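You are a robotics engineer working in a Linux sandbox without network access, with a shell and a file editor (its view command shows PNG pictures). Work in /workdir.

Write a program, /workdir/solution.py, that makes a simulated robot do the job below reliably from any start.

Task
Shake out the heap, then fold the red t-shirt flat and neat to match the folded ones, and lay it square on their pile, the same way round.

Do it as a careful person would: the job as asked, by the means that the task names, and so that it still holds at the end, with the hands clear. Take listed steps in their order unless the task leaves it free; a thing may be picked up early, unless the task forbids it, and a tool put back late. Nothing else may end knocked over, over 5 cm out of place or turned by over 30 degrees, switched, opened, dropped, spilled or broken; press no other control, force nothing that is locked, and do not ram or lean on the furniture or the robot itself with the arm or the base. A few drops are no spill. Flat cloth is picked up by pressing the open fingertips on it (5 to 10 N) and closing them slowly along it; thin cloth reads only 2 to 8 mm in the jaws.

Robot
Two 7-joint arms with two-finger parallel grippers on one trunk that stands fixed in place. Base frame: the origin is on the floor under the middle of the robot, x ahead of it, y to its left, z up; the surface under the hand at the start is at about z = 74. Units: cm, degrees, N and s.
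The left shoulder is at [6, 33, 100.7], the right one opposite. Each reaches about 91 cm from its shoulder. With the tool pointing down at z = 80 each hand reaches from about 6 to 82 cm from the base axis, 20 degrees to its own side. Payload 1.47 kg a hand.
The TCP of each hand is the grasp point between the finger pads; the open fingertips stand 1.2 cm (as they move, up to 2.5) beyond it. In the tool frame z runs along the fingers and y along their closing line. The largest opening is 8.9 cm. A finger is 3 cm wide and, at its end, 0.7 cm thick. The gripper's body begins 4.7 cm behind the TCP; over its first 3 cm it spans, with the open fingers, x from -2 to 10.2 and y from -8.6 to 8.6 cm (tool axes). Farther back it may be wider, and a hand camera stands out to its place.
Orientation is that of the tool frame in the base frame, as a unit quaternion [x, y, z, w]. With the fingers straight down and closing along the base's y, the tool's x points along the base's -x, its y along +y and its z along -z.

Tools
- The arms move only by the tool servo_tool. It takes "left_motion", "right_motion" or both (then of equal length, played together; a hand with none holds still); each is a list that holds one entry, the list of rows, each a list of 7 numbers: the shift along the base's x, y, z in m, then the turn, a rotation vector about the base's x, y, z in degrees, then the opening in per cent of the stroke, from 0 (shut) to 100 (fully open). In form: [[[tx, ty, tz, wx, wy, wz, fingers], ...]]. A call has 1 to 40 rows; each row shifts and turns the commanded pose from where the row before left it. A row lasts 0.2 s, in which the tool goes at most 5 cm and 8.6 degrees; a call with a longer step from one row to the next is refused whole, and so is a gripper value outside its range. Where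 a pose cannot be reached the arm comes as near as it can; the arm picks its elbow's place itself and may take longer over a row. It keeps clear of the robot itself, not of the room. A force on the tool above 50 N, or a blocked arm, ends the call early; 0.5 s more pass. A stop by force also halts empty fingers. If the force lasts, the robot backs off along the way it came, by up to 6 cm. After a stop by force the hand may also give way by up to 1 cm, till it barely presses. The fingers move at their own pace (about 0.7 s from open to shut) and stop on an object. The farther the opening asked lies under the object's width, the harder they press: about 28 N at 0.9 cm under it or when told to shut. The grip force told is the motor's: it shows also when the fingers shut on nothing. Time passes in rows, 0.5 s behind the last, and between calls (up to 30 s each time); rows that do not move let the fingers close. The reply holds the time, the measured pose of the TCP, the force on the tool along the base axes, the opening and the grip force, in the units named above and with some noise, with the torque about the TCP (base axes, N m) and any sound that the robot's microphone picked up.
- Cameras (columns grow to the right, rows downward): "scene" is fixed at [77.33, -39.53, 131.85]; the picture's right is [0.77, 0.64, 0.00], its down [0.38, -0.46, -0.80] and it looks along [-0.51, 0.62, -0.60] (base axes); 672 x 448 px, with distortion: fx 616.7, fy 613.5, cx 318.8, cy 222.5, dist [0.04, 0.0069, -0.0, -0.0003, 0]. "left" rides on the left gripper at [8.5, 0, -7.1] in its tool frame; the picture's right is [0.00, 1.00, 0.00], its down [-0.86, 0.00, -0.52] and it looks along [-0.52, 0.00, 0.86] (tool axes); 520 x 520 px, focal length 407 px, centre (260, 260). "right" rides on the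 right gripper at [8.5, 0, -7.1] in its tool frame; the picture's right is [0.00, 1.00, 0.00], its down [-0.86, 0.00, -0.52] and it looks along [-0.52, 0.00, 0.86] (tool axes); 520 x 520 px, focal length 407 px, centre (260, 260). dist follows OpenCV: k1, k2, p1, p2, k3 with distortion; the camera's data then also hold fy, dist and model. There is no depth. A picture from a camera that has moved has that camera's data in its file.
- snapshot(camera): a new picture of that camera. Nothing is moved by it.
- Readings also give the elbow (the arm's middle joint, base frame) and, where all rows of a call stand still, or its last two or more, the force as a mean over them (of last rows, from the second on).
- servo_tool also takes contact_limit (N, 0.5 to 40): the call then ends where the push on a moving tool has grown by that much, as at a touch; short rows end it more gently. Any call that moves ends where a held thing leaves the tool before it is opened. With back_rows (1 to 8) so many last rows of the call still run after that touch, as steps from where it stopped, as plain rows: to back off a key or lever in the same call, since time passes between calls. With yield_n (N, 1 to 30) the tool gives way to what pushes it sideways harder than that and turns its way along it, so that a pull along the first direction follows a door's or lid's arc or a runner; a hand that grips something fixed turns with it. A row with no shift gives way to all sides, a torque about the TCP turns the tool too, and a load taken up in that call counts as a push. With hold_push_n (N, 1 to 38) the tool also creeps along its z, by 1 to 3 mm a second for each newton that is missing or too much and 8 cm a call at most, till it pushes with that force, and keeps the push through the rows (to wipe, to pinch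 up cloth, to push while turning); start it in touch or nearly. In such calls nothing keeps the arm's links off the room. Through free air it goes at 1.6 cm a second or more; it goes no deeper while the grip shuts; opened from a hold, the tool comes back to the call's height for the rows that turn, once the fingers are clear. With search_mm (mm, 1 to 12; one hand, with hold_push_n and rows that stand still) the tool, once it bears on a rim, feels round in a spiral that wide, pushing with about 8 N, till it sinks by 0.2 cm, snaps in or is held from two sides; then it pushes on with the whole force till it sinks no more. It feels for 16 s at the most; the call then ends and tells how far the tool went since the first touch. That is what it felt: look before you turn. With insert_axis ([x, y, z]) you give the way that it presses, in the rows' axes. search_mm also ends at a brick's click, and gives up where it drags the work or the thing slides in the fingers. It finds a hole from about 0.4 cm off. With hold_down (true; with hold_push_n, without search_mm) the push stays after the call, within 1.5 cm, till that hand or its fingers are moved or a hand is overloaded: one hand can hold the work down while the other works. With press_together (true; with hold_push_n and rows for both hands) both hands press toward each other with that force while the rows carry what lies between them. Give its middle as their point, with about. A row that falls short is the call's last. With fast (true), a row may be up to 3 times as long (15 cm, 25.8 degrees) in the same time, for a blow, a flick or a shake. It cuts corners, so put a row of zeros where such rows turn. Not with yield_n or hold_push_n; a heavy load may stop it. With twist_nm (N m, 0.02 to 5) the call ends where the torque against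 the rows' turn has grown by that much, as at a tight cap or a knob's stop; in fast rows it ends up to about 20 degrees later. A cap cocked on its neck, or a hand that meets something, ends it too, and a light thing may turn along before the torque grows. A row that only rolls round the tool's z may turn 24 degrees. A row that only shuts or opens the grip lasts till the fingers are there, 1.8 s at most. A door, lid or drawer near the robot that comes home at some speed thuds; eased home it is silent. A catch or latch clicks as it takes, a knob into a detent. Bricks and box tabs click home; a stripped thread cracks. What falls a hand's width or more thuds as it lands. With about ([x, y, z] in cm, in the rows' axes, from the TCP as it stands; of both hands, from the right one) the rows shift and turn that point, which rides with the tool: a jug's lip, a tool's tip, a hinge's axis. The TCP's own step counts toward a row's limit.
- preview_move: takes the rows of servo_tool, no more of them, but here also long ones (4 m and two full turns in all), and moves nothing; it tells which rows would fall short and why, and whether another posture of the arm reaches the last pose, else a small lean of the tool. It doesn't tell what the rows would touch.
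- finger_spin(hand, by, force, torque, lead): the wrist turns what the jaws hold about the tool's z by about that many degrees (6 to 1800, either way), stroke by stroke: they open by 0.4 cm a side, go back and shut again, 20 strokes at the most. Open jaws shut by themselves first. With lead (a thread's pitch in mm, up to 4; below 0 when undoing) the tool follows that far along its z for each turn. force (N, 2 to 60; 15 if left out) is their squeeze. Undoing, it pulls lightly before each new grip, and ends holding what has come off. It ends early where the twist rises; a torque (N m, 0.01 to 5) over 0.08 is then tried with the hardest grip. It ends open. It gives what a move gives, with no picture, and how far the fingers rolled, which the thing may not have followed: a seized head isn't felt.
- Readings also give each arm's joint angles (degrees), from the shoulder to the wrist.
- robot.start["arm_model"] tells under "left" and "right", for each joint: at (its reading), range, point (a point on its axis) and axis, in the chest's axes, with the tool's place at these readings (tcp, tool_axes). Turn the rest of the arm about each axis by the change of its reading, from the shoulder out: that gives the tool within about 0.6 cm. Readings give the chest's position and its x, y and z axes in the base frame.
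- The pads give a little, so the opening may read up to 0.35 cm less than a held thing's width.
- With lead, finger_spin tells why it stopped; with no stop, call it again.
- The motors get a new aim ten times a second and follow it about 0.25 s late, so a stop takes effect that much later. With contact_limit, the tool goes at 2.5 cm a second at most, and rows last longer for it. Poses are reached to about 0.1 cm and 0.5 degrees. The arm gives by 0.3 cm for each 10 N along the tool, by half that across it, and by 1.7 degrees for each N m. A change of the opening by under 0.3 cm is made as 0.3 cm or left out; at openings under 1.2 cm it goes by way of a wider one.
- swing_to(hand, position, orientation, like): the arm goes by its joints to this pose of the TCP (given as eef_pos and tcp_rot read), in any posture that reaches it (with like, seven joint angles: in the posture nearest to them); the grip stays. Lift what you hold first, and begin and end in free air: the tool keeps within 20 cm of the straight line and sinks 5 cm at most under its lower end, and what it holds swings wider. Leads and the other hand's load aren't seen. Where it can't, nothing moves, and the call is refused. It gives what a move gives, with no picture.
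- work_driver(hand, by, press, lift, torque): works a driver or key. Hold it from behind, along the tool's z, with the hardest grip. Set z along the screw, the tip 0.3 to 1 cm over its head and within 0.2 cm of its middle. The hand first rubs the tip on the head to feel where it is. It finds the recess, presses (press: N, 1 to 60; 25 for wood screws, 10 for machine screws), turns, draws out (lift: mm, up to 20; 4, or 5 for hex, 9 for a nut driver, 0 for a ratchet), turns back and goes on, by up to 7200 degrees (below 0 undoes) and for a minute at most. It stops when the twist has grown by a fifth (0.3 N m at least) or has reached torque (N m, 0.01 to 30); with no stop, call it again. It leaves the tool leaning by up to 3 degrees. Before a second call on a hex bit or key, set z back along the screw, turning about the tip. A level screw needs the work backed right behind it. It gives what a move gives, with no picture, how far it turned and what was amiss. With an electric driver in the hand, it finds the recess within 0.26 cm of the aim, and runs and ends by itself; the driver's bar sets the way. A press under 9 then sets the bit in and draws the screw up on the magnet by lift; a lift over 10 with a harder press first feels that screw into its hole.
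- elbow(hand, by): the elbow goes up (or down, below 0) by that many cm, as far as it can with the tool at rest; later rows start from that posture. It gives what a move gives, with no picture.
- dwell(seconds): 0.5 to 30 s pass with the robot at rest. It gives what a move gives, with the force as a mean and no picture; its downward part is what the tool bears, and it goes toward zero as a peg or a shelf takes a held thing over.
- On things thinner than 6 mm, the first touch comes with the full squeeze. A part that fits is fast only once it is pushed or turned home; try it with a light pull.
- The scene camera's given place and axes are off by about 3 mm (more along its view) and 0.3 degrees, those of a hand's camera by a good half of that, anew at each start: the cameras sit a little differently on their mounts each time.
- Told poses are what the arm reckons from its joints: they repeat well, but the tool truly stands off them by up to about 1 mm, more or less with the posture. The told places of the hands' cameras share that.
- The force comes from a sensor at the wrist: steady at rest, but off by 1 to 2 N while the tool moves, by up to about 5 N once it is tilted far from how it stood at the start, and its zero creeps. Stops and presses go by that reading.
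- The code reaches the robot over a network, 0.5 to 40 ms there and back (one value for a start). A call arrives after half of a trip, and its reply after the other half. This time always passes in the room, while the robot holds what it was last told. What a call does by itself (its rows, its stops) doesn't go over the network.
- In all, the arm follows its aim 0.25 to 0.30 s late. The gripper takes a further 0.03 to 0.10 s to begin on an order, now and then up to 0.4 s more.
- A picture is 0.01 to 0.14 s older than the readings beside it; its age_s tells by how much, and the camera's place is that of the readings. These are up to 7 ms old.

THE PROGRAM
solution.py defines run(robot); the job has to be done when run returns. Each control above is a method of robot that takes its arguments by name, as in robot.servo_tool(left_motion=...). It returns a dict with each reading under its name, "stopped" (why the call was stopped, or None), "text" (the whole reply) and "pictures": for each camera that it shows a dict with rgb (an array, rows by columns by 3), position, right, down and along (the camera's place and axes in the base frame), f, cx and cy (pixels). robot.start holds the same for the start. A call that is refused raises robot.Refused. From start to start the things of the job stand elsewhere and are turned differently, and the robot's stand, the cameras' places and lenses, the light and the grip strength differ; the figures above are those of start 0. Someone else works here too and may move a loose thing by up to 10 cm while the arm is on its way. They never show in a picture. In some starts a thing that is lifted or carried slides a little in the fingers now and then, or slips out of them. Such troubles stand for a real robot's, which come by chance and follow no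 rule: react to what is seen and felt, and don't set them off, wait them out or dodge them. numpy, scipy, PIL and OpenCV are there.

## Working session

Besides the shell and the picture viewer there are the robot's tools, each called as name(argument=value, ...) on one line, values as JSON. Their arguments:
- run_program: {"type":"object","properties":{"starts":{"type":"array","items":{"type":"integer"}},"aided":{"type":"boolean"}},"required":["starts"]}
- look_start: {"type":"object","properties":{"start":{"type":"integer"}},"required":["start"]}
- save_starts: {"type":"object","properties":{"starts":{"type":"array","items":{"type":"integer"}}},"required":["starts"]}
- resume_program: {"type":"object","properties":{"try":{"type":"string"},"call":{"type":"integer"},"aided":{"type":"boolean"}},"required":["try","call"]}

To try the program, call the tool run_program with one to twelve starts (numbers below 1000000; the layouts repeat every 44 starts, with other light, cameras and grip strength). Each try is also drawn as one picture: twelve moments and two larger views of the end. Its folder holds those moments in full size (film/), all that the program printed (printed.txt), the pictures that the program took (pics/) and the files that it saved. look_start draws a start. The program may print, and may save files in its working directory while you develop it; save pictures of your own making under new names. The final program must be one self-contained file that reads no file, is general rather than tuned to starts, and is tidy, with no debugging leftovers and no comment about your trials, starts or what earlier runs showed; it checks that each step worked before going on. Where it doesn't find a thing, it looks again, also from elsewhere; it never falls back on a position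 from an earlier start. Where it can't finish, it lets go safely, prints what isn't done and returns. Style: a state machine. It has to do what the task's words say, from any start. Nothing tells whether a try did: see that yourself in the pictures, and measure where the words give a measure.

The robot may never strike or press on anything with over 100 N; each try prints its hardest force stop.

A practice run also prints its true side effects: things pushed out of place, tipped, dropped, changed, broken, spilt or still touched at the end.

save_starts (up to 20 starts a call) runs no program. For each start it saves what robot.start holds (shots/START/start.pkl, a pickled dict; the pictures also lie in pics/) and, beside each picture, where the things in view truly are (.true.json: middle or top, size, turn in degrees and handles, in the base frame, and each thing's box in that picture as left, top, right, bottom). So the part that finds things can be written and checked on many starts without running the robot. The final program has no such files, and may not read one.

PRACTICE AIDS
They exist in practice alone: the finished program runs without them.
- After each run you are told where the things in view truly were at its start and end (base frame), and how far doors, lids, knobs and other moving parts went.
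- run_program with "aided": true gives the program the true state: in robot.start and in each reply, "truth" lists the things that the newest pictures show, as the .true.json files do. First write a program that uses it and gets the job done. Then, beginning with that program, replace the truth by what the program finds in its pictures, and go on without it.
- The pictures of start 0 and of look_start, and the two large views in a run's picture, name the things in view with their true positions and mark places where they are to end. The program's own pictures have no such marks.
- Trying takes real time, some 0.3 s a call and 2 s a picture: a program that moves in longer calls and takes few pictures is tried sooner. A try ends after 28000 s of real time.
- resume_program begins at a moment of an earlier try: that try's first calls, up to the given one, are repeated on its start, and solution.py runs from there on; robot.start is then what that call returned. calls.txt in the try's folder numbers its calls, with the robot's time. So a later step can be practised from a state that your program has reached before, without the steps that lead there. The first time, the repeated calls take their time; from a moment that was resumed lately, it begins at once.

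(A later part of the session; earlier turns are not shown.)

View /workdir/tmp/m.png

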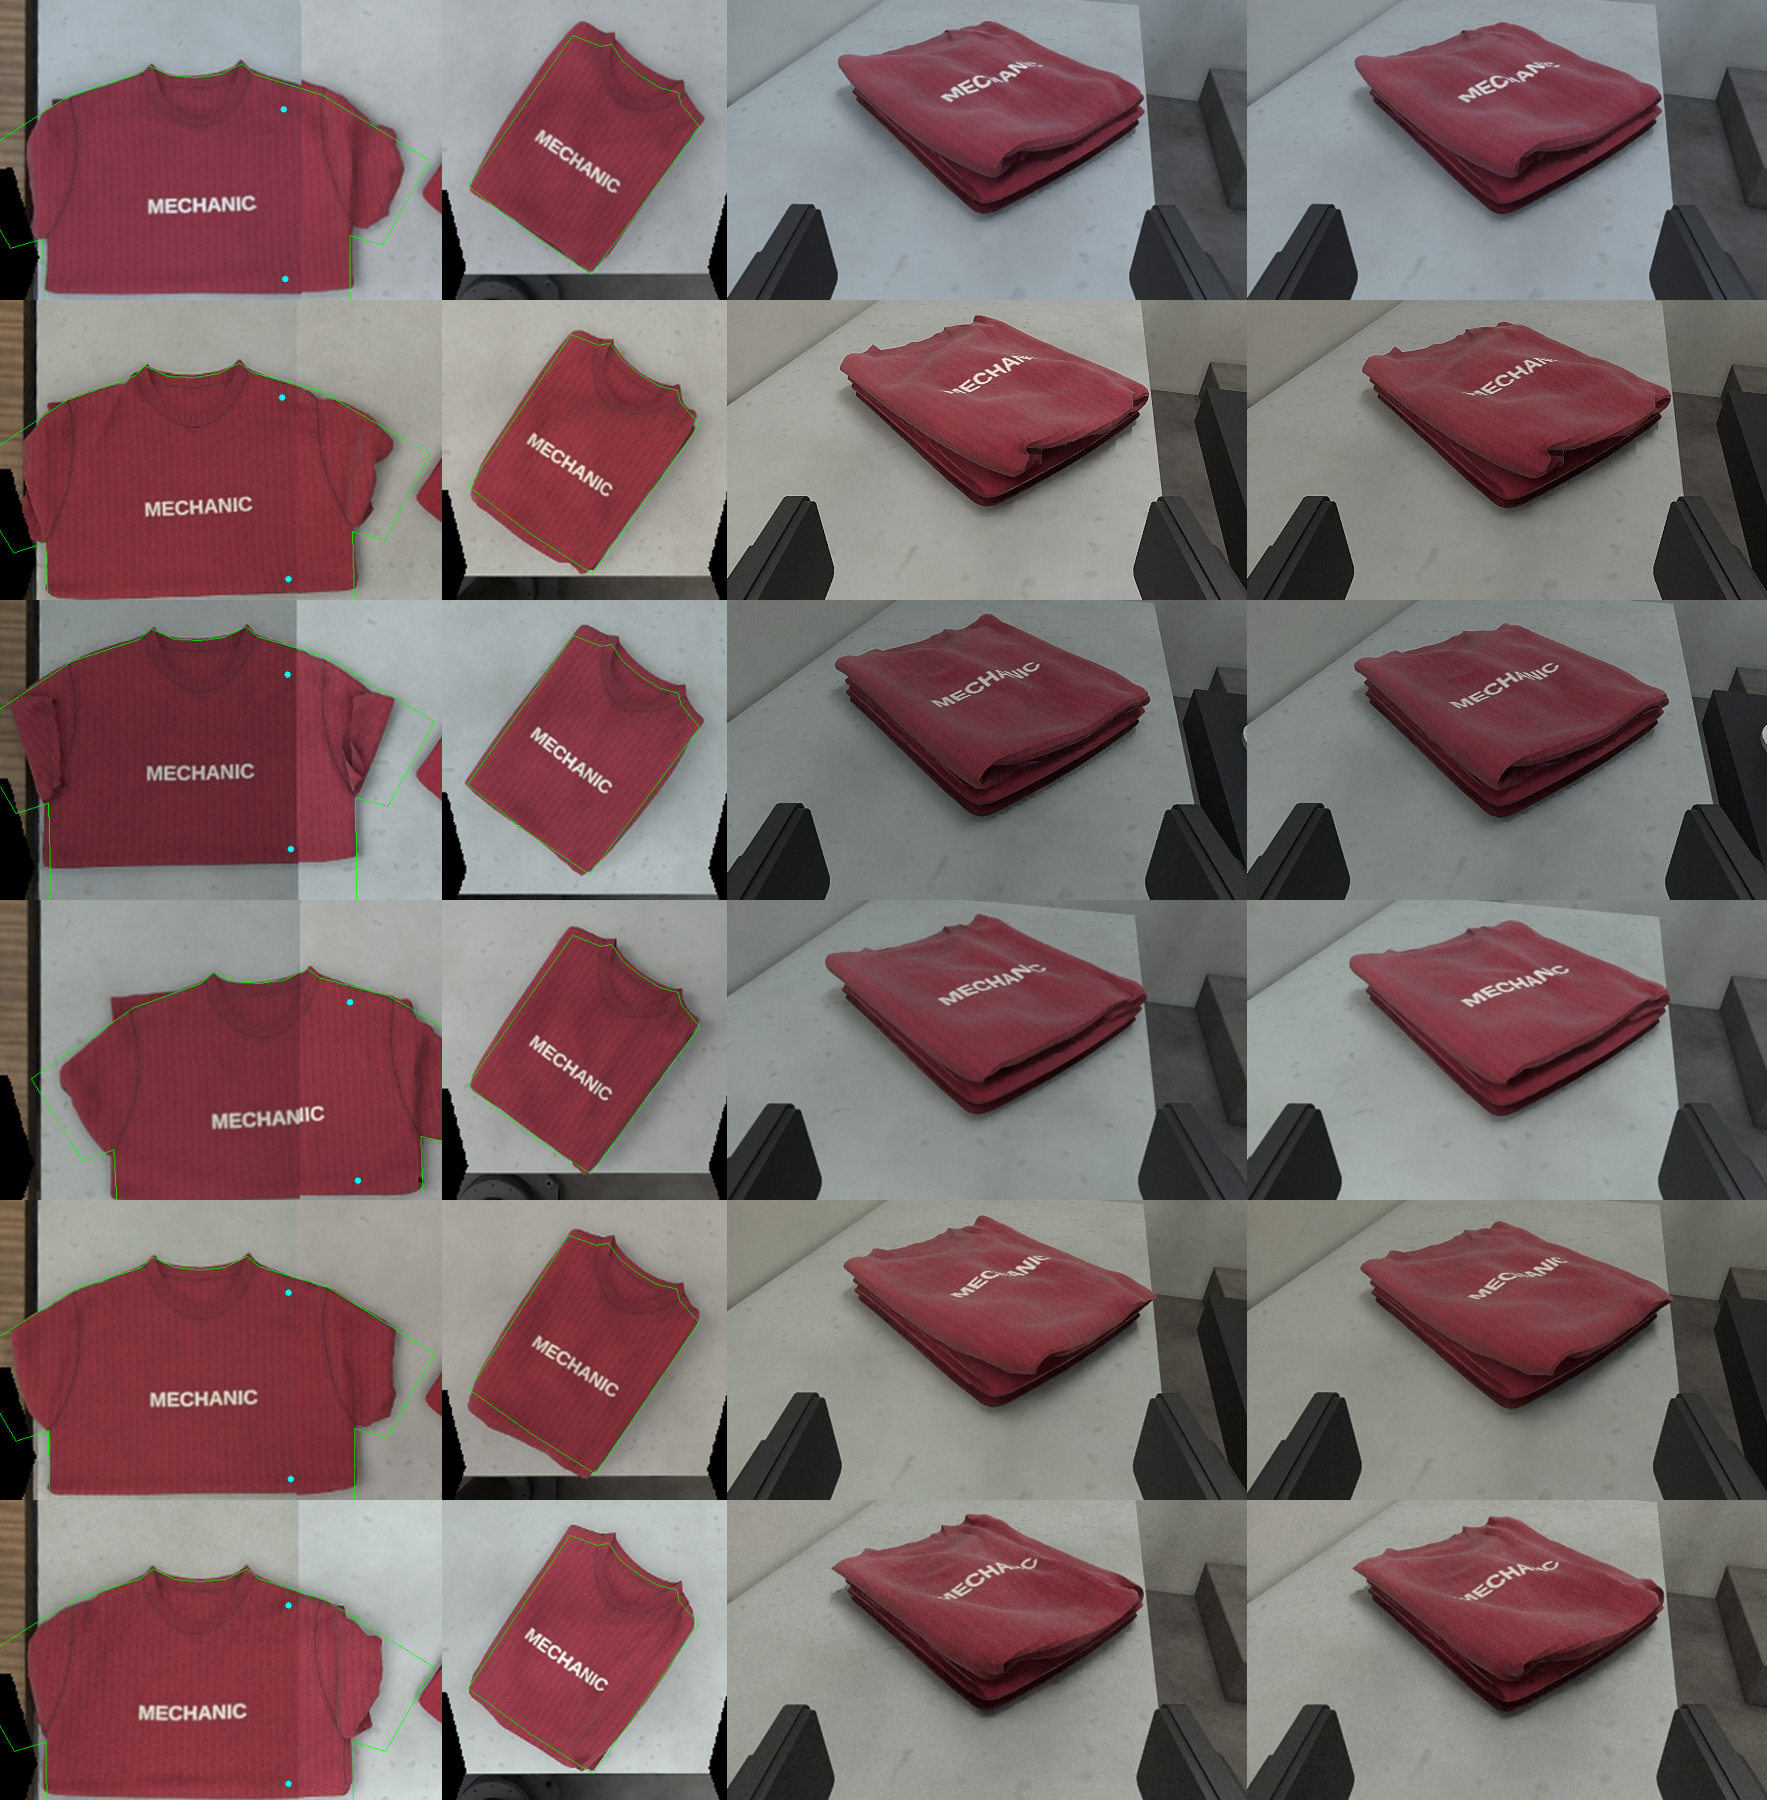

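```bash
cd /workdir && wc -l src/*.py && cat src/lib.py
```

```text
   88 src/base.py
   84 src/dev.py
   77 src/e2.py
  632 src/job.py
   32 src/kin.py
  370 src/lib.py
    3 src/main.py
 1286 total
from collections import Counter
from itertools import product

import cv2
import numpy as np
from scipy import ndimage
from scipy.spatial import cKDTree
from scipy.spatial.distance import cdist
from scipy.spatial.transform import Rotation as Rot

SIDES = ('left', 'right')
OTHER = {'left': 'right', 'right': 'left'}
SIGN = {'left': 1.0, 'right': -1.0}
TABLE_Z = 74.0
STROKE = 8.9
FINGERS_DOWN = Rot.from_quat([1, 0, 0, 0])


def vec(*v):
    return np.array(v, float)


def unit(v):
    return np.asarray(v, float) / max(np.linalg.norm(v), 1e-9)


def at(xy, z):
    return vec(xy[0], xy[1], z)


def perp(v):
    return vec(-v[1], v[0])


def heading(v):
    return float(np.degrees(np.arctan2(v[1], v[0])))


def direction(deg):
    return vec(np.cos(np.radians(deg)), np.sin(np.radians(deg)))


def wrap(deg):
    return (deg + 180.0) % 360.0 - 180.0


def aim(azimuth=0.0, tilt=0.0, spin=0.0):
    """Fingers down, then leaning by tilt toward the azimuth, with the camera on top."""
    return Rot.from_euler('ZYZ', [azimuth, -tilt, spin], degrees=True) * FINGERS_DOWN


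def tip_length(opening):
    """How far the fingertips stand beyond the TCP at an opening in cm."""
    return np.sqrt(5.5 ** 2 - (opening / 2 - 0.87) ** 2) - 3.0


def shoulder(side):
    return vec(6, 33 * SIGN[side], 100.7)


def stretch(side, p, rot):
    """Distance from the shoulder to the wrist for a pose; the arm is straight at 65 cm."""
    z = rot.apply([0, 0, 1])
    d = p - 24.7 * z - shoulder(side)
    along = d @ z
    return float(np.hypot(np.linalg.norm(d - along * z) - 7.6, along))


class Setback(Exception):
    """A step did not work."""


class Hands:
    """Moves the two hands along paths of poses."""

    def __init__(self, robot):
        self.robot = robot
        self.state = dict(robot.start)
        self.opening = {s: (self.width(s) if self.state[s + '_finger_force'] < 5 else 0.0) for s in SIDES}

    def pos(self, side):
        return np.array(self.state[side + '_eef_pos'], float)

    def rot(self, side):
        return Rot.from_quat(self.state[side + '_tcp_rot'])

    def force(self, side):
        return np.array(self.state[side + '_force'], float)

    def width(self, side):
        return float(self.state[side + '_grip_width'])

    def call(self, name, **arguments):
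        reply = getattr(self.robot, name)(**arguments)
        self.state.update(reply)
        return reply

    def picture(self, camera):
        return self.call('snapshot', camera=camera)['pictures'][camera]

    def play(self, poses, **options):
        """poses: for each hand a list of (position, rotation, opening), one for each row."""
        rows = {}
        for side, track in poses.items():
            p, q = self.pos(side), self.rot(side)
            rows[side] = []
            for position, rotation, opening in track:
                turn = (rotation * q.inv()).as_rotvec(degrees=True)
                percent = np.clip(100 * opening / STROKE, 0, 100)
                rows[side].append([float(v) for v in (*((position - p) / 100), *turn, percent)])
                p, q = position, rotation
            self.opening[side] = track[-1][2]
        for first in range(0, len(rows[side]), 40):
            reply = self.call('servo_tool', **{s + '_motion': [r[first:first + 40]] for s, r in rows.items()}, **options)
            if reply['stopped']:
                return False
        return True

    def follow(self, paths, step=4.8, rest=0, **options):
        """paths: for each hand equally many waypoints (position, rotation[, opening]); None keeps a value."""
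        turn = 24.0 if options.get('fast') else 8.2
        now = {s: (self.pos(s), self.rot(s), self.opening[s]) for s in paths}
        poses = {s: [] for s in paths}
        for points in zip(*paths.values()):
            goal, count = {}, 1
            for side, point in zip(paths, points):
                point = list(point) + [None] * (3 - len(point))
                p, q, w = (old if new is None else new for old, new in zip(now[side], point))
                goal[side] = (np.array(p, float), q, w)
                angle = np.degrees((q * now[side][1].inv()).magnitude())
                count = max(count, int(np.ceil(np.linalg.norm(p - now[side][0]) / step)), int(np.ceil(angle / turn)))
            for side, (p, q, w) in goal.items():
                p0, q0, _ = now[side]
                axis = (q * q0.inv()).as_rotvec()
                poses[side] += [(p0 + t * (p - p0), Rot.from_rotvec(t * axis) * q0, w) for t in np.arange(1, count + 1) / count]
            now = goal
        for side in poses:
            poses[side] += [now[side]] * rest
        done = self.play(poses, **options)
        return done and all(np.linalg.norm(self.pos(s) - now[s][0]) < 2.0 for s in paths)

    def move(self, paths, **options):
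        if not self.follow(paths, **options):
            raise Setback('a move was cut short')

    def swing(self, side, position, rot, yaw):
        """Goes to a pose by the joints, with the elbow up and the wrist unwound."""
        azimuth = heading(position[:2] - shoulder(side)[:2])
        like = [-SIGN[side] * azimuth, 0, 0, 90, 0, 70, SIGN[side] * wrap(yaw - azimuth)]
        try:
            self.call('swing_to', hand=side, position=position.tolist(), orientation=rot.as_quat().tolist(), like=[float(v) for v in like])
        except self.robot.Refused as refusal:
            say('swing refused', side, position, refusal)
            self.move({side: [(position, rot)]})

    def is_twisted(self, side):
        return abs(self.state[side + '_joint angles'][2]) > 40


# ---------------------------------------------------------------- pictures

CELL = 0.25
X0, X1, Y0, Y1 = 5.0, 105.0, -85.0, 75.0
GRID_X = np.arange(X0, X1, CELL)
GRID_Y = np.arange(Y0, Y1, CELL)
FINGER_OUTLINE = np.array([(0, 385), (52, 308), (104, 308), (124, 395), (80, 520), (0, 520)])


def project(pic, points):
    d = np.asarray(points, float) - pic['position']
    depth = np.maximum(d @ pic['along'], 1e-3)
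    u, v = d @ pic['right'] / depth, d @ pic['down'] / depth
    if 'dist' in pic:
        r2 = u * u + v * v
        gain = 1 + pic['dist'][0] * r2 + pic['dist'][1] * r2 * r2
        u, v = u * gain, v * gain
    return pic['cx'] + pic['f'] * u, pic['cy'] + pic.get('fy', pic['f']) * v


def redness(rgb):
    rgb = rgb.astype(np.float32)
    return (rgb[..., 0] - rgb[..., 1]) / (rgb[..., 0] + rgb[..., 1] + 12)


def plan_view(pictures, z):
    """The pictures of the hand cameras as one map of the plane at height z (rows: x, columns: y)."""
    grid = np.stack(np.broadcast_arrays(GRID_X[:, None], GRID_Y[None, :], z), -1)
    colour = np.zeros(grid.shape, np.uint8)
    best = np.zeros(grid.shape[:2], np.float32)
    for pic in pictures:
        clear = np.ones(pic['rgb'].shape[:2], np.uint8)
        cv2.fillPoly(clear, [FINGER_OUTLINE, FINGER_OUTLINE * (-1, 1) + (520, 0)], 0)
        u, v = (c.astype(np.float32) for c in project(pic, grid))
        seen = cv2.remap(clear, u, v, cv2.INTER_NEAREST)
        score = seen / np.linalg.norm(grid - pic['position'], axis=-1)
        better = score > best
        colour[better] = cv2.remap(pic['rgb'], u, v, cv2.INTER_LINEAR, borderMode=cv2.BORDER_REPLICATE)[better]
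        best = np.maximum(best, score)
    return colour, best > 0


def cell_points(mask):
    i, j = np.nonzero(mask)
    return np.stack([GRID_X[i], GRID_Y[j]], 1)


def blobs(mask, least=20.0):
    """Connected parts of a map mask of at least so many square cm, the largest first."""
    count, labels, stats, _ = cv2.connectedComponentsWithStats(mask.astype(np.uint8), connectivity=4)
    order = [k for k in np.argsort(-stats[:, 4]) if k and stats[k, 4] * CELL ** 2 >= least]
    return [labels == k for k in order]


def cells(points):
    points = np.atleast_2d(points)
    i = np.clip(np.round((points[:, 0] - X0) / CELL).astype(int), 0, len(GRID_X) - 1)
    j = np.clip(np.round((points[:, 1] - Y0) / CELL).astype(int), 0, len(GRID_Y) - 1)
    return i, j


def polygon_mask(points, margin=0.0):
    mask = np.zeros((len(GRID_X), len(GRID_Y)), np.uint8)
    i, j = cells(points)
    cv2.fillPoly(mask, [np.stack([j, i], 1)], 1)
    return grown(mask, margin)


def grown(mask, margin):
    return cv2.distanceTransform((mask == 0).astype(np.uint8), cv2.DIST_L2, 3) * CELL <= margin


def normals_of(ring, reach):
    tangent = np.roll(ring, -reach, 0) - np.roll(ring, reach, 0)
    turning = np.sign(np.sum(ring[:, 0] * tangent[:, 1] - ring[:, 1] * tangent[:, 0]))
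    return turning * tangent[:, ::-1] * (1, -1) / np.maximum(np.linalg.norm(tangent, axis=1, keepdims=True), 1e-6)


def rim(mask, known):
    """Points of a blob's outline and their outward normals, where the map shows what lies beyond."""
    contour = max(cv2.findContours(mask.astype(np.uint8), cv2.RETR_EXTERNAL, cv2.CHAIN_APPROX_NONE)[0], key=len)[:, 0]
    ring = ndimage.uniform_filter1d(np.stack([GRID_X[contour[:, 1]], GRID_Y[contour[:, 0]]], 1), 3, axis=0, mode='wrap')
    normals = normals_of(ring, 4)
    ring = ring + normals * CELL / 2
    keep = known[cells(ring + 0.6 * normals)] & (np.arange(len(ring)) % 2 == 0)
    return ring[keep], normals[keep]


class Frame:
    """A garment's place on the table: its first axis points to the collar, its second to the left of that."""

    def __init__(self, origin, angle):
        self.origin, self.angle = np.array(origin, float), wrap(angle)
        self.up = direction(angle)
        self.axes = np.stack([self.up, perp(self.up)])

    def world(self, points):
        return self.origin + np.asarray(points, float) @ self.axes

    def local(self, points):
        return (np.asarray(points, float) - self.origin) @ self.axes.T


class Outline:
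    """A symmetric garment outline, given by its left half, to be fitted to the rim of a blob. Its telling part counts most."""

    def __init__(self, half, telling=None):
        half = np.array(half, float)
        self.corners = np.vstack([half, half[-2:0:-1] * (1, -1)])
        closed = np.vstack([self.corners, self.corners[:1]])
        run = np.r_[0, np.cumsum(np.linalg.norm(np.diff(closed, axis=0), axis=1))]
        steps = np.arange(0, run[-1], 0.5)
        self.points = np.stack([np.interp(steps, run, closed[:, k]) for k in (0, 1)], 1)
        self.normals = normals_of(self.points, 2)
        self.weights = 1.0 + 2 * telling(self.points) if telling else np.ones(len(steps))
        self.tree = cKDTree(np.hstack([self.points, 2.5 * self.normals]))

    def guesses(self, points, normals, angles, count=8):
        """The frames for which most pairs of like-directed outline points vote."""
        points, normals = points[::3], normals[::3]
        found = []
        for angle in angles:
            axes = Frame((0, 0), angle).axes
            i, j = np.nonzero(normals @ (self.normals[::3] @ axes).T > 0.95)
            if not len(i):
                continue
            shift = points[i] - self.points[::3][j] @ axes
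            low = shift.min(0)
            index = ((shift - low) / 1.5).astype(int)
            votes = np.zeros(index.max(0) + 1, np.float32)
            np.add.at(votes, tuple(index.T), self.weights[::3][j])
            votes = cv2.GaussianBlur(votes, (3, 3), 0.8)
            peak = np.unravel_index(votes.argmax(), votes.shape)
            found.append((votes.max(), Frame(low + 1.5 * (np.array(peak) + 0.5), angle)))
        chosen = []
        for _, frame in sorted(found, key=lambda item: -item[0]):
            if all(abs(wrap(frame.angle - other.angle)) > 12 for other in chosen):
                chosen.append(frame)
        return chosen[:count]

    def refine(self, frame, points, normals, weights=1.0):
        for scale in (2.5, 2.0, 1.5, 1.2, 1.0, 0.8, 0.8, 0.8):
            local = frame.local(points)
            distance, k = self.tree.query(np.hstack([local, 2.5 * normals @ frame.axes.T]))
            n = self.normals[k]
            w = np.sqrt(np.exp(-0.5 * (distance / (1.5 * scale)) ** 2) * weights)
            design = np.column_stack([n, local[:, 0] * n[:, 1] - local[:, 1] * n[:, 0]]) * w[:, None]
            error = np.sum((local - self.points[k]) * n, 1) * w
            step = np.linalg.solve(design.T @ design + np.diag([0.1, 0.1, 10.0]), design.T @ error)
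            frame = Frame(frame.world(step[:2]), frame.angle + np.degrees(step[2]))
        return frame

    def misses(self, frame, points, normals):
        """For each point of the outline, how far it is from a rim point that faces the same way."""
        tree = cKDTree(np.hstack([frame.local(points), 2.5 * normals @ frame.axes.T]))
        return tree.query(np.hstack([self.points, 2.5 * self.normals]))[0]

    def fit(self, mask, known, outside_cost=0.15, angles=range(0, 360, 5)):
        """The best frame, and a score: cm of matched outline less a cost for cloth outside it."""
        points, normals = rim(mask, known)
        best = (None, -np.inf)
        for frame in self.guesses(points, normals, angles):
            frame = self.refine(frame, points, normals)
            matched = 0.5 * np.sum(self.weights * np.exp(-0.5 * (self.misses(frame, points, normals) / 1.3) ** 2))
            outside = np.sum(mask & ~polygon_mask(frame.world(self.corners), 2.0)) * CELL ** 2
            best = max(best, (frame, matched - outside_cost * outside), key=lambda item: item[1])
        return best


def shoulder_line(local):
    return (local[:, 0] > -9) & (np.abs(local[:, 1]) < 18)


# Outlines in cm. The shirt's origin is between the tips of its collar, a folded one's at its middle.
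SHIRT_LENGTH, BODY_HALF = 68.3, 24.0
FOLD_WIDTH, FOLD_LENGTH = 28.0, 36.2
COLLAR = [(-2.1, 0), (-1.7, 4), (0, 7.5), (-1.6, 9.3)]
SLEEVE = [(-5.0, 20.2), (-15.6, 37), (-28.9, 29.4), (-27.4, 24.3)]
SHIRT = Outline(COLLAR + SLEEVE + [(-SHIRT_LENGTH, BODY_HALF), (-SHIRT_LENGTH, 0)], shoulder_line)
FOLDED = Outline([(15.9, 0), (16.2, 4), (17.4, 7.2), (16.0, 8.7), (14.7, 13.7), (-17.4, 13.3), (-17.9, 0)])
PILE_Z = 77.7


class Table:
    """The near, far and left edges of the table top. A wall stands at the far one."""

    def __init__(self, pictures):
        colour, seen = plan_view(pictures, TABLE_Z)
        light = np.where(seen & (redness(colour) < 0.22), colour[..., 2].astype(float), np.nan)
        self.near = self.edge(light[:, (GRID_Y > -25) & (GRID_Y < 40)], GRID_X, 42, 12)
        self.far = self.edge(light[:, (GRID_Y > 0) & (GRID_Y < 40)], GRID_X, self.near + 54, self.near + 62)
        rows = (GRID_X > self.near + 22) & (GRID_X < self.far - 3)
        self.left = self.edge(light[rows].T, GRID_Y, 30, 72)

    @staticmethod
    def edge(light, axis, inner, outer):
        """Where the brightness first drops sharply on the way from inner to outer."""
        way = int(np.sign(outer - inner))
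        drop = np.nan_to_num(way * (light[:-4] - light[4:]) / (light[4:] + light[:-4] + 30)).mean(1)
        span = np.flatnonzero((axis[2:-2] - inner) * (axis[2:-2] - outer) < 0)[::way]
        first = np.argmax(drop[span] >= 0.4 * drop[span].max())
        return float(axis[2:-2][span[first + np.argmax(drop[span[first:first + 6]])]])

    def region(self, margin):
        x, y = GRID_X[:, None], GRID_Y[None, :]
        return (x > self.near - margin) & (x < self.far + 3) & (y < self.left + margin)


def red_blobs(colour, region, least):
    red = (redness(cv2.GaussianBlur(colour, (3, 3), 0.6)) > 0.25) & region
    return blobs(ndimage.binary_fill_holes(ndimage.binary_opening(red)), least)
```

```bash
cd /workdir && sed -n 1,420p src/job.py
```

```text
class View:
    """What the hand cameras show of the shirt."""

    def __init__(self, pictures, table, pile, z=TABLE_Z + 0.4):
        self.colour, seen = plan_view(pictures, z)
        self.known = seen & table.region(8)
        if pile:
            self.known &= ~polygon_mask(pile.world(FOLDED.corners), 3.0)
        parts = red_blobs(self.colour, self.known, 60)
        if not parts:
            raise Setback('the shirt is not in view')
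        self.mask = parts[0]
        self.points = cell_points(self.mask)
        self.rim = rim(self.mask, self.known)
        self.lettering = cell_points(~grown(~self.mask, 1.0) & (redness(self.colour) < 0.2))
        self.shows_front = len(self.lettering) * CELL ** 2 > 8

    def tip(self, score, inset=2.5):
        """A place to pinch just inside the end of the cloth that scores highest, and the way that end points."""
        end = self.points[np.argmax(score)]
        way = unit(end - self.points[np.linalg.norm(self.points - end, axis=1) < 8].mean(0))
        return end - inset * way, way

    def lane(self, point, way):
        """How far the cloth reaches behind and ahead of a point along a line through it."""
        offsets = self.points - point
        along = offsets[np.abs(offsets @ perp(way)) < 0.5] @ way
        return (along.min(), along.max()) if len(along) else (0.0, 0.0)

    def collar_near(self, frame):
        """The frame near the given one that fits the collar and shoulders, if most of their outline shows."""
        for _ in range(2):
            frame = SHIRT.refine(frame, *self.rim, shoulder_line(frame.local(self.rim[0])))
        share = np.mean(SHIRT.misses(frame, *self.rim)[shoulder_line(SHIRT.points)] < 1.5)
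        print('collar', frame.origin, round(frame.angle), 'share', round(share, 2), 'print', len(self.lettering) / 16)
        return frame if share > 0.7 else None

    def open_shoulders(self):
        """The shirt's frame, wherever it lies, if its collar and shoulders lie open."""
        frame, score = SHIRT.fit(self.mask, self.known)
        print('fit', frame.origin, round(frame.angle), round(score))
        return self.collar_near(frame) if score > 105 else None

    def spread_shirt(self, expected):
        """The shirt's frame at its waist, if it lies face up and flat from the collar to there."""
        collar = self.collar_near(expected)
        if not collar or not self.shows_front:
            return None
        levels = np.arange(-31.0, -44, -2)
        sides = np.array([self.lane(collar.world((u, 0)), perp(collar.up)) for u in levels])
        middles, width = sides.mean(1), np.median(sides[:, 1] - sides[:, 0])
        slopes = (0, np.polyfit(levels, middles, 1)[0], middles.mean() / levels.mean())
        say('S', collar.origin, round(collar.angle), 'slopes', np.degrees(slopes), 'width', round(width, 1))
        return Frame(collar.origin, collar.angle + np.degrees(np.mean(slopes))) if abs(width - 2 * BODY_HALF) < 6 else None

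    def halved_shirt(self, slack):
        """The shirt's frame, square to its fold, if it lies folded in half straight and to the right length."""
        near = self.points[self.points[:, 0] < self.points[:, 0].min() + 8]
        guess = Frame((near[:, 0].min() + FOLD_LENGTH, (near[:, 1].min() + near[:, 1].max()) / 2), 0)
        collar = self.collar_near(guess)
        if not collar or not self.shows_front:
            return None
        lengths = [-self.lane(collar.world((0, v)), collar.up)[0] for v in (-14, 14)]
        skew = np.degrees(np.arctan2(lengths[1] - lengths[0], 28))
        frame = Frame(collar.origin, collar.angle + skew)
        low, high = self.lane(frame.world((4 - FOLD_LENGTH, 0)), perp(frame.up))
        errors = (skew / 4, (np.mean(lengths) - FOLD_LENGTH) / 1.6, (low + BODY_HALF) / 3.5, (high - BODY_HALF) / 3.5)
        say('H', frame.origin, round(frame.angle), 'skew', round(skew, 1), 'length', round(np.mean(lengths), 1), 'sides', vec(low, high))
        return frame if np.abs(errors).max() < slack else None

    def is_stacked(self, pile):
        """Whether nothing stands out over the pile's edges and the print lies on its middle line."""
        over = np.sum(self.mask & ~polygon_mask(pile.world(FOLDED.corners), 2.7)) * CELL ** 2
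        say('over', over, 'print', pile.local(self.lettering).mean(0), len(self.lettering) / 16)
        return over < 2 and self.shows_front and abs(pile.local(self.lettering)[:, 1].mean()) < 2.5


# ---------------------------------------------------------------- how the hands stand

NEAREST, REACH = 19.0, 60.5
HAND_HULL = np.array([(x, y * sign, z) for sign in (1, -1) for x, y, z in
                      ((10.5, 5, -4.7), (10.5, 5, -11), (2.5, 8.7, -5), (-2.5, 8.7, -5), (-6, 5, -16), (0, 3, 2.5))])


def strain(side, p, rot, wall):
    """By how many cm a pose is out of the arm's easy reach or too near the wall."""
    span = stretch(side, p, rot)
    return max(span - REACH, NEAREST - span, 0) + 2 * max(p[0] + rot.apply(HAND_HULL)[:, 0].max() + 2.5 - wall, 0)


def leaning(side, p, yaw, wall, lean=(0.0, 0.0)):
    """The tool turned to yaw with its fingers leaning by lean (degrees toward x and y), and further as reach and the wall need."""
    outward = unit(p[:2] - shoulder(side)[:2])
    best = (np.inf, None)
    for extra in sorted(range(-45, 110, 3), key=abs):
        v = lean + extra * outward
        rot = aim(heading(v), np.linalg.norm(v), yaw - heading(v))
        best = min(best, (strain(side, p, rot, wall), rot), key=lambda item: item[0])
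        if best[0] == 0:
            break
    return best[1]


def arm_line(side, p, rot):
    """Points along the hand, its camera and the forearm."""
    hand = p + rot.apply([(0, 0, -5), (8.5, 0, -7), (0, 0, -15), (0, 0, -24.7)])
    back = unit(shoulder(side) + vec(0, 0, 22) - hand[-1])
    return np.vstack([hand, hand[-1] + np.outer((8, 16, 24), back)])


def pinch_stances(spots, wall, later_turn, flips):
    """For each hand the yaw and lean that put both fingertips down at its spot, closing as nearly as may be as asked."""
    options = {}
    for side, (xy, closing) in spots.items():
        outward, p = heading(xy - shoulder(side)[:2]), at(xy, 78)
        options[side] = []
        for flip, twist, tilt in product(flips, range(-90, 91, 10), range(0, 61, 10)):
            spin = wrap(heading(closing) + flip + twist - outward)
            wind, rot = max(abs(spin), abs(spin + later_turn)), aim(outward + spin, tilt)
            if wind < 150 and strain(side, p, rot, wall) < 1:
                options[side].append((abs(twist) + 0.6 * tilt + 0.05 * wind, outward + spin, tilt, arm_line(side, p, rot)))
        if not options[side]:
            raise Setback('the cloth is out of reach')
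        options[side] = sorted(options[side], key=lambda option: option[0])[:40]

    def cost(choice):
        gap = cdist(choice[0][3], choice[1][3]).min() if len(choice) == 2 else np.inf
        return sum(option[0] for option in choice) + 10 * max(19.5 - gap, 0)

    return {side: option[1:3] for side, option in zip(options, min(product(*options.values()), key=cost))}


class Pushes:
    """Pushes with two upright fingertips on the pile's sides and near end. Places in the plane are complex numbers here."""

    GYRATION = 14.0

    def __init__(self):
        edges = ((90, 14.2, range(-8, 11, 2)), (-90, 14.2, range(-10, 9, 2)), (0, 18.0, range(-6, 7, 2)))
        rows = [(inward, depth, offset, travel) for inward, depth, offsets in edges for offset in offsets
                for travel in (*np.arange(1.0, 8), *np.arange(8.0, 29, 2)) if abs(offset) * travel < self.GYRATION ** 2]
        self.inward, depth, self.offset, self.travel = np.array(rows).T
        self.way = np.exp(1j * np.radians(self.inward))
        self.place = (1j * self.offset - depth - 1.4) * self.way

    def after(self, origin, angle, part=1.0):
        turn = -part * self.travel * self.offset / self.GYRATION ** 2
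        return origin + part * self.travel * np.sinc(turn / (2 * np.pi)) * self.way * np.exp(1j * (angle + turn / 2)), angle + turn

    def reached(self, side, origin, angle):
        """Which pushes an arm reaches from beginning to end with its camera turned away from the pile."""
        fine, spins = True, []
        for (o, a), gap in (((origin, angle), 3.0), (self.after(origin, angle), 0.0)):
            arm = o + np.exp(1j * a) * (self.place - gap * self.way) - complex(*shoulder(side)[:2])
            spins.append(np.angle(-self.way * np.exp(1j * a) / arm, deg=True))
            fine = fine & (np.abs(arm) > 26) & (np.abs(arm) < 69) & (np.abs(spins[-1]) < 158)
        return fine & (np.abs(spins[1] - spins[0]) < 180)

    def best(self, pile, goal, place_weight, left_limit):
        """The first of the one or two pushes that take the pile nearest to the goal: its hand, place and the frames on the way."""
        start = complex(*pile.origin), np.radians(pile.angle)

        def effort(origin, angle):
            allowed = self.reached('left', origin, angle) | self.reached('right', origin, angle)
            return np.where(allowed & (self.after(origin, angle)[0].imag < left_limit), 0.5 + 0.02 * self.travel, np.inf)

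        def miss(origin, angle):
            return np.hypot(place_weight * np.abs(origin - complex(*goal.origin)), 12 * (angle - np.radians(goal.angle)))

        first = self.after(*start)
        column = first[0][:, None], first[1][:, None]
        total = effort(*start) + np.minimum(miss(*first), (effort(*column) + miss(*self.after(*column))).min(1))
        k = int(np.argmin(total))
        if total[k] >= miss(*start):
            return None
        poses = (self.after(*start, part) for part in np.linspace(0, 1, 2 + int(self.travel[k] / 3)))
        frames = [Frame((o[k].real, o[k].imag), np.degrees(a[k])) for o, a in poses]
        side = 'right' if self.reached('right', *start)[k] else 'left'
        return side, vec(self.place[k].real, self.place[k].imag), self.inward[k], frames


# ---------------------------------------------------------------- looking and handling

class Worker:
    """What the robot can do at the table."""

    def __init__(self, robot):
        self.hands = Hands(robot)
        self.pushes = Pushes()
        self.table = self.pile = None
        self.yaw = {s: 0.0 for s in SIDES}

    def lookout(self, side):
        near, left = (self.table.near, self.table.left) if self.table else (27.0, 52.0)
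        return vec(near + 17, left - (22 if side == 'left' else 60), 133), aim(0, 40), STROKE

    def withdraw(self, sides=SIDES):
        hands = self.hands
        hands.follow({s: [self.lookout(s)] for s in sides})
        for side in sides:
            position, rot, _ = self.lookout(side)
            if hands.is_twisted(side) or np.linalg.norm(hands.pos(side) - position) > 2:
                hands.swing(side, position, rot, 0)

    def look(self, z=TABLE_Z + 0.4):
        self.withdraw()
        view = View([self.hands.picture(s) for s in SIDES], self.table, self.pile, z)
        self.view = view  # dev
        return view

    def picture_from_above(self, xy):
        self.hands.follow({'right': [(at(xy - (6, 0), 133), aim(0, 34), STROKE)]})
        return self.hands.picture('right')

    def pile_in(self, picture, z=PILE_Z, angles=range(0, 360, 5)):
        colour, seen = plan_view([picture], z)
        fits = [FOLDED.fit(m, seen, 0.005, angles) for m in red_blobs(colour, self.table.region(6), 700)]
        frame, score = max(fits, key=lambda item: item[1], default=(None, 0))
        if frame: print('pile', frame.origin, frame.angle, score)
        if frame: note(self, 'pile', polys=[frame.world(FOLDED.corners)], colour=colour)
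        return frame if score > 45 else None

    def look_at_pile(self, expected, z=PILE_Z, leeway=40):
        for shift in ((0, 0), (-4, -8), (-4, 10)):
            pile = self.pile_in(self.picture_from_above(expected.origin + shift), z, expected.angle + np.arange(-leeway, leeway, 5))
            if pile:
                return pile
        raise Setback('the pile is not in view')

    def free_middle(self):
        """The middle of the free stretch of table between the pile and the table's left edge."""
        right = max(self.pile.world(FOLDED.corners)[:, 1].max(), self.table.left - 80)
        return (self.table.left + right) / 2

    # ---- cloth

    def pose(self, side, p, yaw, lean=(0.0, 0.0)):
        return vec(*p), leaning(side, vec(*p), yaw, self.table.far, lean)

    def hover(self, side, p, yaw, lean, opening):
        """Brings a free hand to a place above p, well off the wall."""
        above = vec(min(p[0], self.table.far - 19), p[1], p[2] + 17)
        self.hands.swing(side, *self.pose(side, above, yaw, lean), yaw)
        self.hands.opening[side] = opening

    def pinch(self, spots, opening=5.0, later_turn=0.0, floor=TABLE_Z, flips=(90, -90)):
        """spots: for each hand the place and the closing direction. Presses the fingertips down and shuts them."""
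        hands, paths = self.hands, {}
        crowded = len(spots) == 2 and spots['left'][0][1] - spots['right'][0][1] < 20
        for side, (yaw, tilt) in pinch_stances(spots, self.table.far, later_turn, flips).items():
            self.yaw[side], rot = yaw, aim(yaw, tilt)
            low = at(spots[side][0], floor + 0.9 + 1.5 * np.sin(np.radians(tilt))) - tip_length(opening) * rot.apply([0, 0, 1])
            self.hover(side, low + vec(0, 8 * SIGN[side] * crowded, 0), yaw, tilt * direction(yaw), opening)
            paths[side] = [(low + vec(0, 0, height), rot) for height in (6, 3, 1, 0)]
            print('  stance', side, spots[side][0], round(yaw), tilt)
        hands.move(paths)
        rest = {s: hands.force(s)[2] for s in spots}
        press = dict(hold_push_n=7.0, insert_axis=[0, 0, -1])
        for _ in range(4):
            hands.follow({s: [(None, None)] for s in spots}, rest=3, **press)
            if all(hands.force(s)[2] - rest[s] > 4 for s in spots):
                break
        for _ in range(4):
            closing = {s: [(hands.pos(s) + vec(0, 0, 0.04 * k), hands.rot(s), max(hands.width(s) * (1 - k / 5) - 0.5 * (hands.width(s) < 1.5), 0))
                           for k in range(1, 6)] for s in spots}
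            if hands.play(closing, **press):
                break

    def holds(self, side):
        return 0.08 <= self.hands.width(side) < 2.5

    def check_hold(self, sides):
        if not all(self.holds(s) for s in sides):
            raise Setback('a hand is empty')

    def carry(self, paths, lean=None, **options):
        """paths: for each hand the waypoints of its grip; lean: for each hand how its fingers are to lean."""
        lean = lean or {}
        self.hands.move({s: [self.pose(s, p, self.yaw[s], lean.get(s, (0, 0))) for p in points] for s, points in paths.items()}, **options)
        self.check_hold(paths)

    def held_line(self):
        """The way from the right hand's grip to the left one's."""
        return (self.hands.pos('left') - self.hands.pos('right'))[:2]

    def carry_line(self, middles, span, across=vec(0, 1), **options):
        """Carries the held edge, which runs from the right hand along across, through the given places of its middle."""
        self.carry({s: [vec(*m) + at(SIGN[s] * span / 2 * across, 0) for m in middles] for s in SIDES}, **options)

    def swing_line(self, middle, span, across=vec(0, 1), lean=None):
        """Takes the held edge to a new middle and turns it, and the hands with it, till it runs along across."""
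        hands, lean = self.hands, lean or {}
        start, angle = (hands.pos('left') + hands.pos('right')) / 2, heading(self.held_line())
        turn = wrap(heading(across) - angle)
        paths = {s: [] for s in SIDES}
        for t in np.linspace(0, 1, 3 + int(abs(turn) / 15))[1:]:
            for side in SIDES:
                p = start + t * (middle - start) + at(SIGN[side] * span / 2 * direction(angle + t * turn), 0)
                paths[side].append(self.pose(side, p, self.yaw[side] + t * turn, lean.get(side, (0, 0))))
        hands.move(paths)
        for side in SIDES:
            self.yaw[side] += turn
        self.check_hold(SIDES)

    def raise_hands(self, sides, by):
        self.carry({s: [self.hands.pos(s) + vec(0, 0, by)] for s in sides})

    def tighten(self, most, force=3.5):
        """Draws the hands apart till the cloth between them is taut; returns their distance."""
        hands, across = self.hands, at(unit(self.held_line()), 0)
        hands.follow({s: [(hands.pos(s) + SIGN[s] * most / 2 * across, None)] for s in SIDES}, contact_limit=force)
        return float(np.linalg.norm(self.held_line()))

    def shake(self, sides, times, depth=12.0):
        hands = self.hands
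        hands.play({s: [(hands.pos(s) - vec(0, 0, dz), hands.rot(s), 0.0) for dz in (depth, 0) * times + (0,)] for s in sides}, fast=True)
        self.check_hold(sides)

    def let_go(self, sides, opening=4.5):
        hands = self.hands
        hands.follow({s: [(hands.pos(s) + vec(0, 0, 0.05), None, opening)] for s in sides}, rest=1)
        hands.follow({s: [(hands.pos(s) + vec(0, 0, 9) - 3 * hands.rot(s).apply([0, 0, 1]), None)] for s in sides})

    def put_down(self):
        """Lays whatever the hands hold on the free part of the table, and takes them up."""
        hands = self.hands
        holding = [s for s in SIDES if self.holds(s)]
        idle = [s for s in SIDES if s not in holding]
        if idle:
            self.let_go(idle)
            hands.follow({s: [(vec(38, 50 * SIGN[s], 135), aim(0, 50), STROKE)] for s in idle})
        if holding and max(hands.pos(s)[2] for s in holding) > TABLE_Z + 12:
            middle = np.mean([hands.pos(s) for s in holding], axis=0)
            y = self.free_middle() + 6
            way = [at(middle, 150), vec(self.table.near + 32, y, 150), vec(self.table.near + 14, y, 84)]
            hands.follow({s: [self.pose(s, p + at(hands.pos(s) - middle, 0), self.yaw[s]) for p in way] for s in holding})
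        if holding:
            self.let_go(holding)

    # ---- pile

    def push_pile(self, side, place, inward, frames):
        """One push with the open fingertips against the pile's edge."""
        hands = self.hands

        def pose(frame, gap=0.0, lift=0.0):
            tips = at(frame.world(place - gap * direction(inward)), TABLE_Z + 0.7 + lift)
            return tips + vec(0, 0, tip_length(STROKE)), aim(frame.angle + inward + 180), STROKE

        first, last = frames[0], frames[-1]
        self.hover(side, pose(first, 3)[0], first.angle + inward + 180, (0, 0), STROKE)
        if hands.follow({side: [pose(first, 3, 6)]}) and hands.follow({side: [pose(first, 3)]}, contact_limit=8.0):
            hands.follow({side: [pose(frame) for frame in frames]}, step=1.6)
        back = hands.pos(side) - at(2.5 * direction(last.angle + inward), 0)
        hands.follow({side: [(back, None)]})
        hands.follow({side: [self.pose(side, hands.pos(side) + vec(0, 0, 22), last.angle + inward + 180)]})
        print('push', side, inward, place, '->', last.origin, round(last.angle))
        if side == 'left':
            self.withdraw(['left'])

    def drag_pile(self, goal):
        """Presses the open fingertips on the pile and draws it to the goal."""
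        hands, spot = self.hands, self.pile.world((-2, 0))
        yaw = heading(spot - shoulder('right')[:2])
        top = at(spot, PILE_Z + 1.0 + tip_length(STROKE))
        self.hover('right', top, yaw, (0, 0), STROKE)
        hands.move({'right': [(top + vec(0, 0, 2), aim(yaw)), (top, None)]})
        press = dict(hold_push_n=8.0, insert_axis=[0, 0, -1])
        hands.follow({'right': [(None, None)]}, rest=7, **press)
        shift = goal.origin - self.pile.origin
        hands.follow({'right': [(hands.pos('right') + at(shift + 1.2 * unit(shift), 0), None)]}, step=1.2, **press)
        hands.follow({'right': [(hands.pos('right') + vec(0, 0, 14), None)]})
        print('drag', shift)

    def slide_pile(self, goal, loaded):
        """Pushes the pile, and drags it if nothing lies on it, to the goal; returns how far off it is left."""
        for _ in range(8):
            off, turned = np.linalg.norm(self.pile.origin - goal.origin), abs(wrap(self.pile.angle - goal.angle)) > 7
            if off < 1.8 and not turned:
                break
            if loaded:
                push = self.pushes.best(self.pile, goal, 1.0, np.inf)
            else:
                push = self.pushes.best(self.pile, goal, 0.15, max(goal.origin[1], self.pile.origin[1]) + 2) if turned else None
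            if push:
                self.push_pile(*push)
            elif loaded or off < 1.8:
                break
            else:
                self.drag_pile(goal)
            self.pile = self.look_at_pile(push[-1][-1] if push else Frame(goal.origin, self.pile.angle), PILE_Z + 1.2 * loaded)
            print('  at', self.pile.origin, round(self.pile.angle), 'goal', goal.origin, round(goal.angle))
        say('slid', _, self.pile.origin - goal.origin, round(self.pile.angle - goal.angle))
        return np.linalg.norm(self.pile.origin - goal.origin)


# ---------------------------------------------------------------- the job

class Job(Worker):
    """The state machine. Each state looks whether the one before it worked, acts, and names the next."""

    MOST_VISITS = 7

    def __init__(self, robot):
        super().__init__(robot)
        self.visits = Counter()
        self.home = self.laid = None
        self.loaded = False
        self.faults = []

    def slack(self):
        """Tolerances widen a little each time the first fold has to be made again."""
        return 1 + 0.15 * max(self.visits['draw_pile'] - 1, 0)

    def survey(self):
        hands = self.hands
        for side in SIDES:
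            position, rot, _ = self.lookout(side)
```

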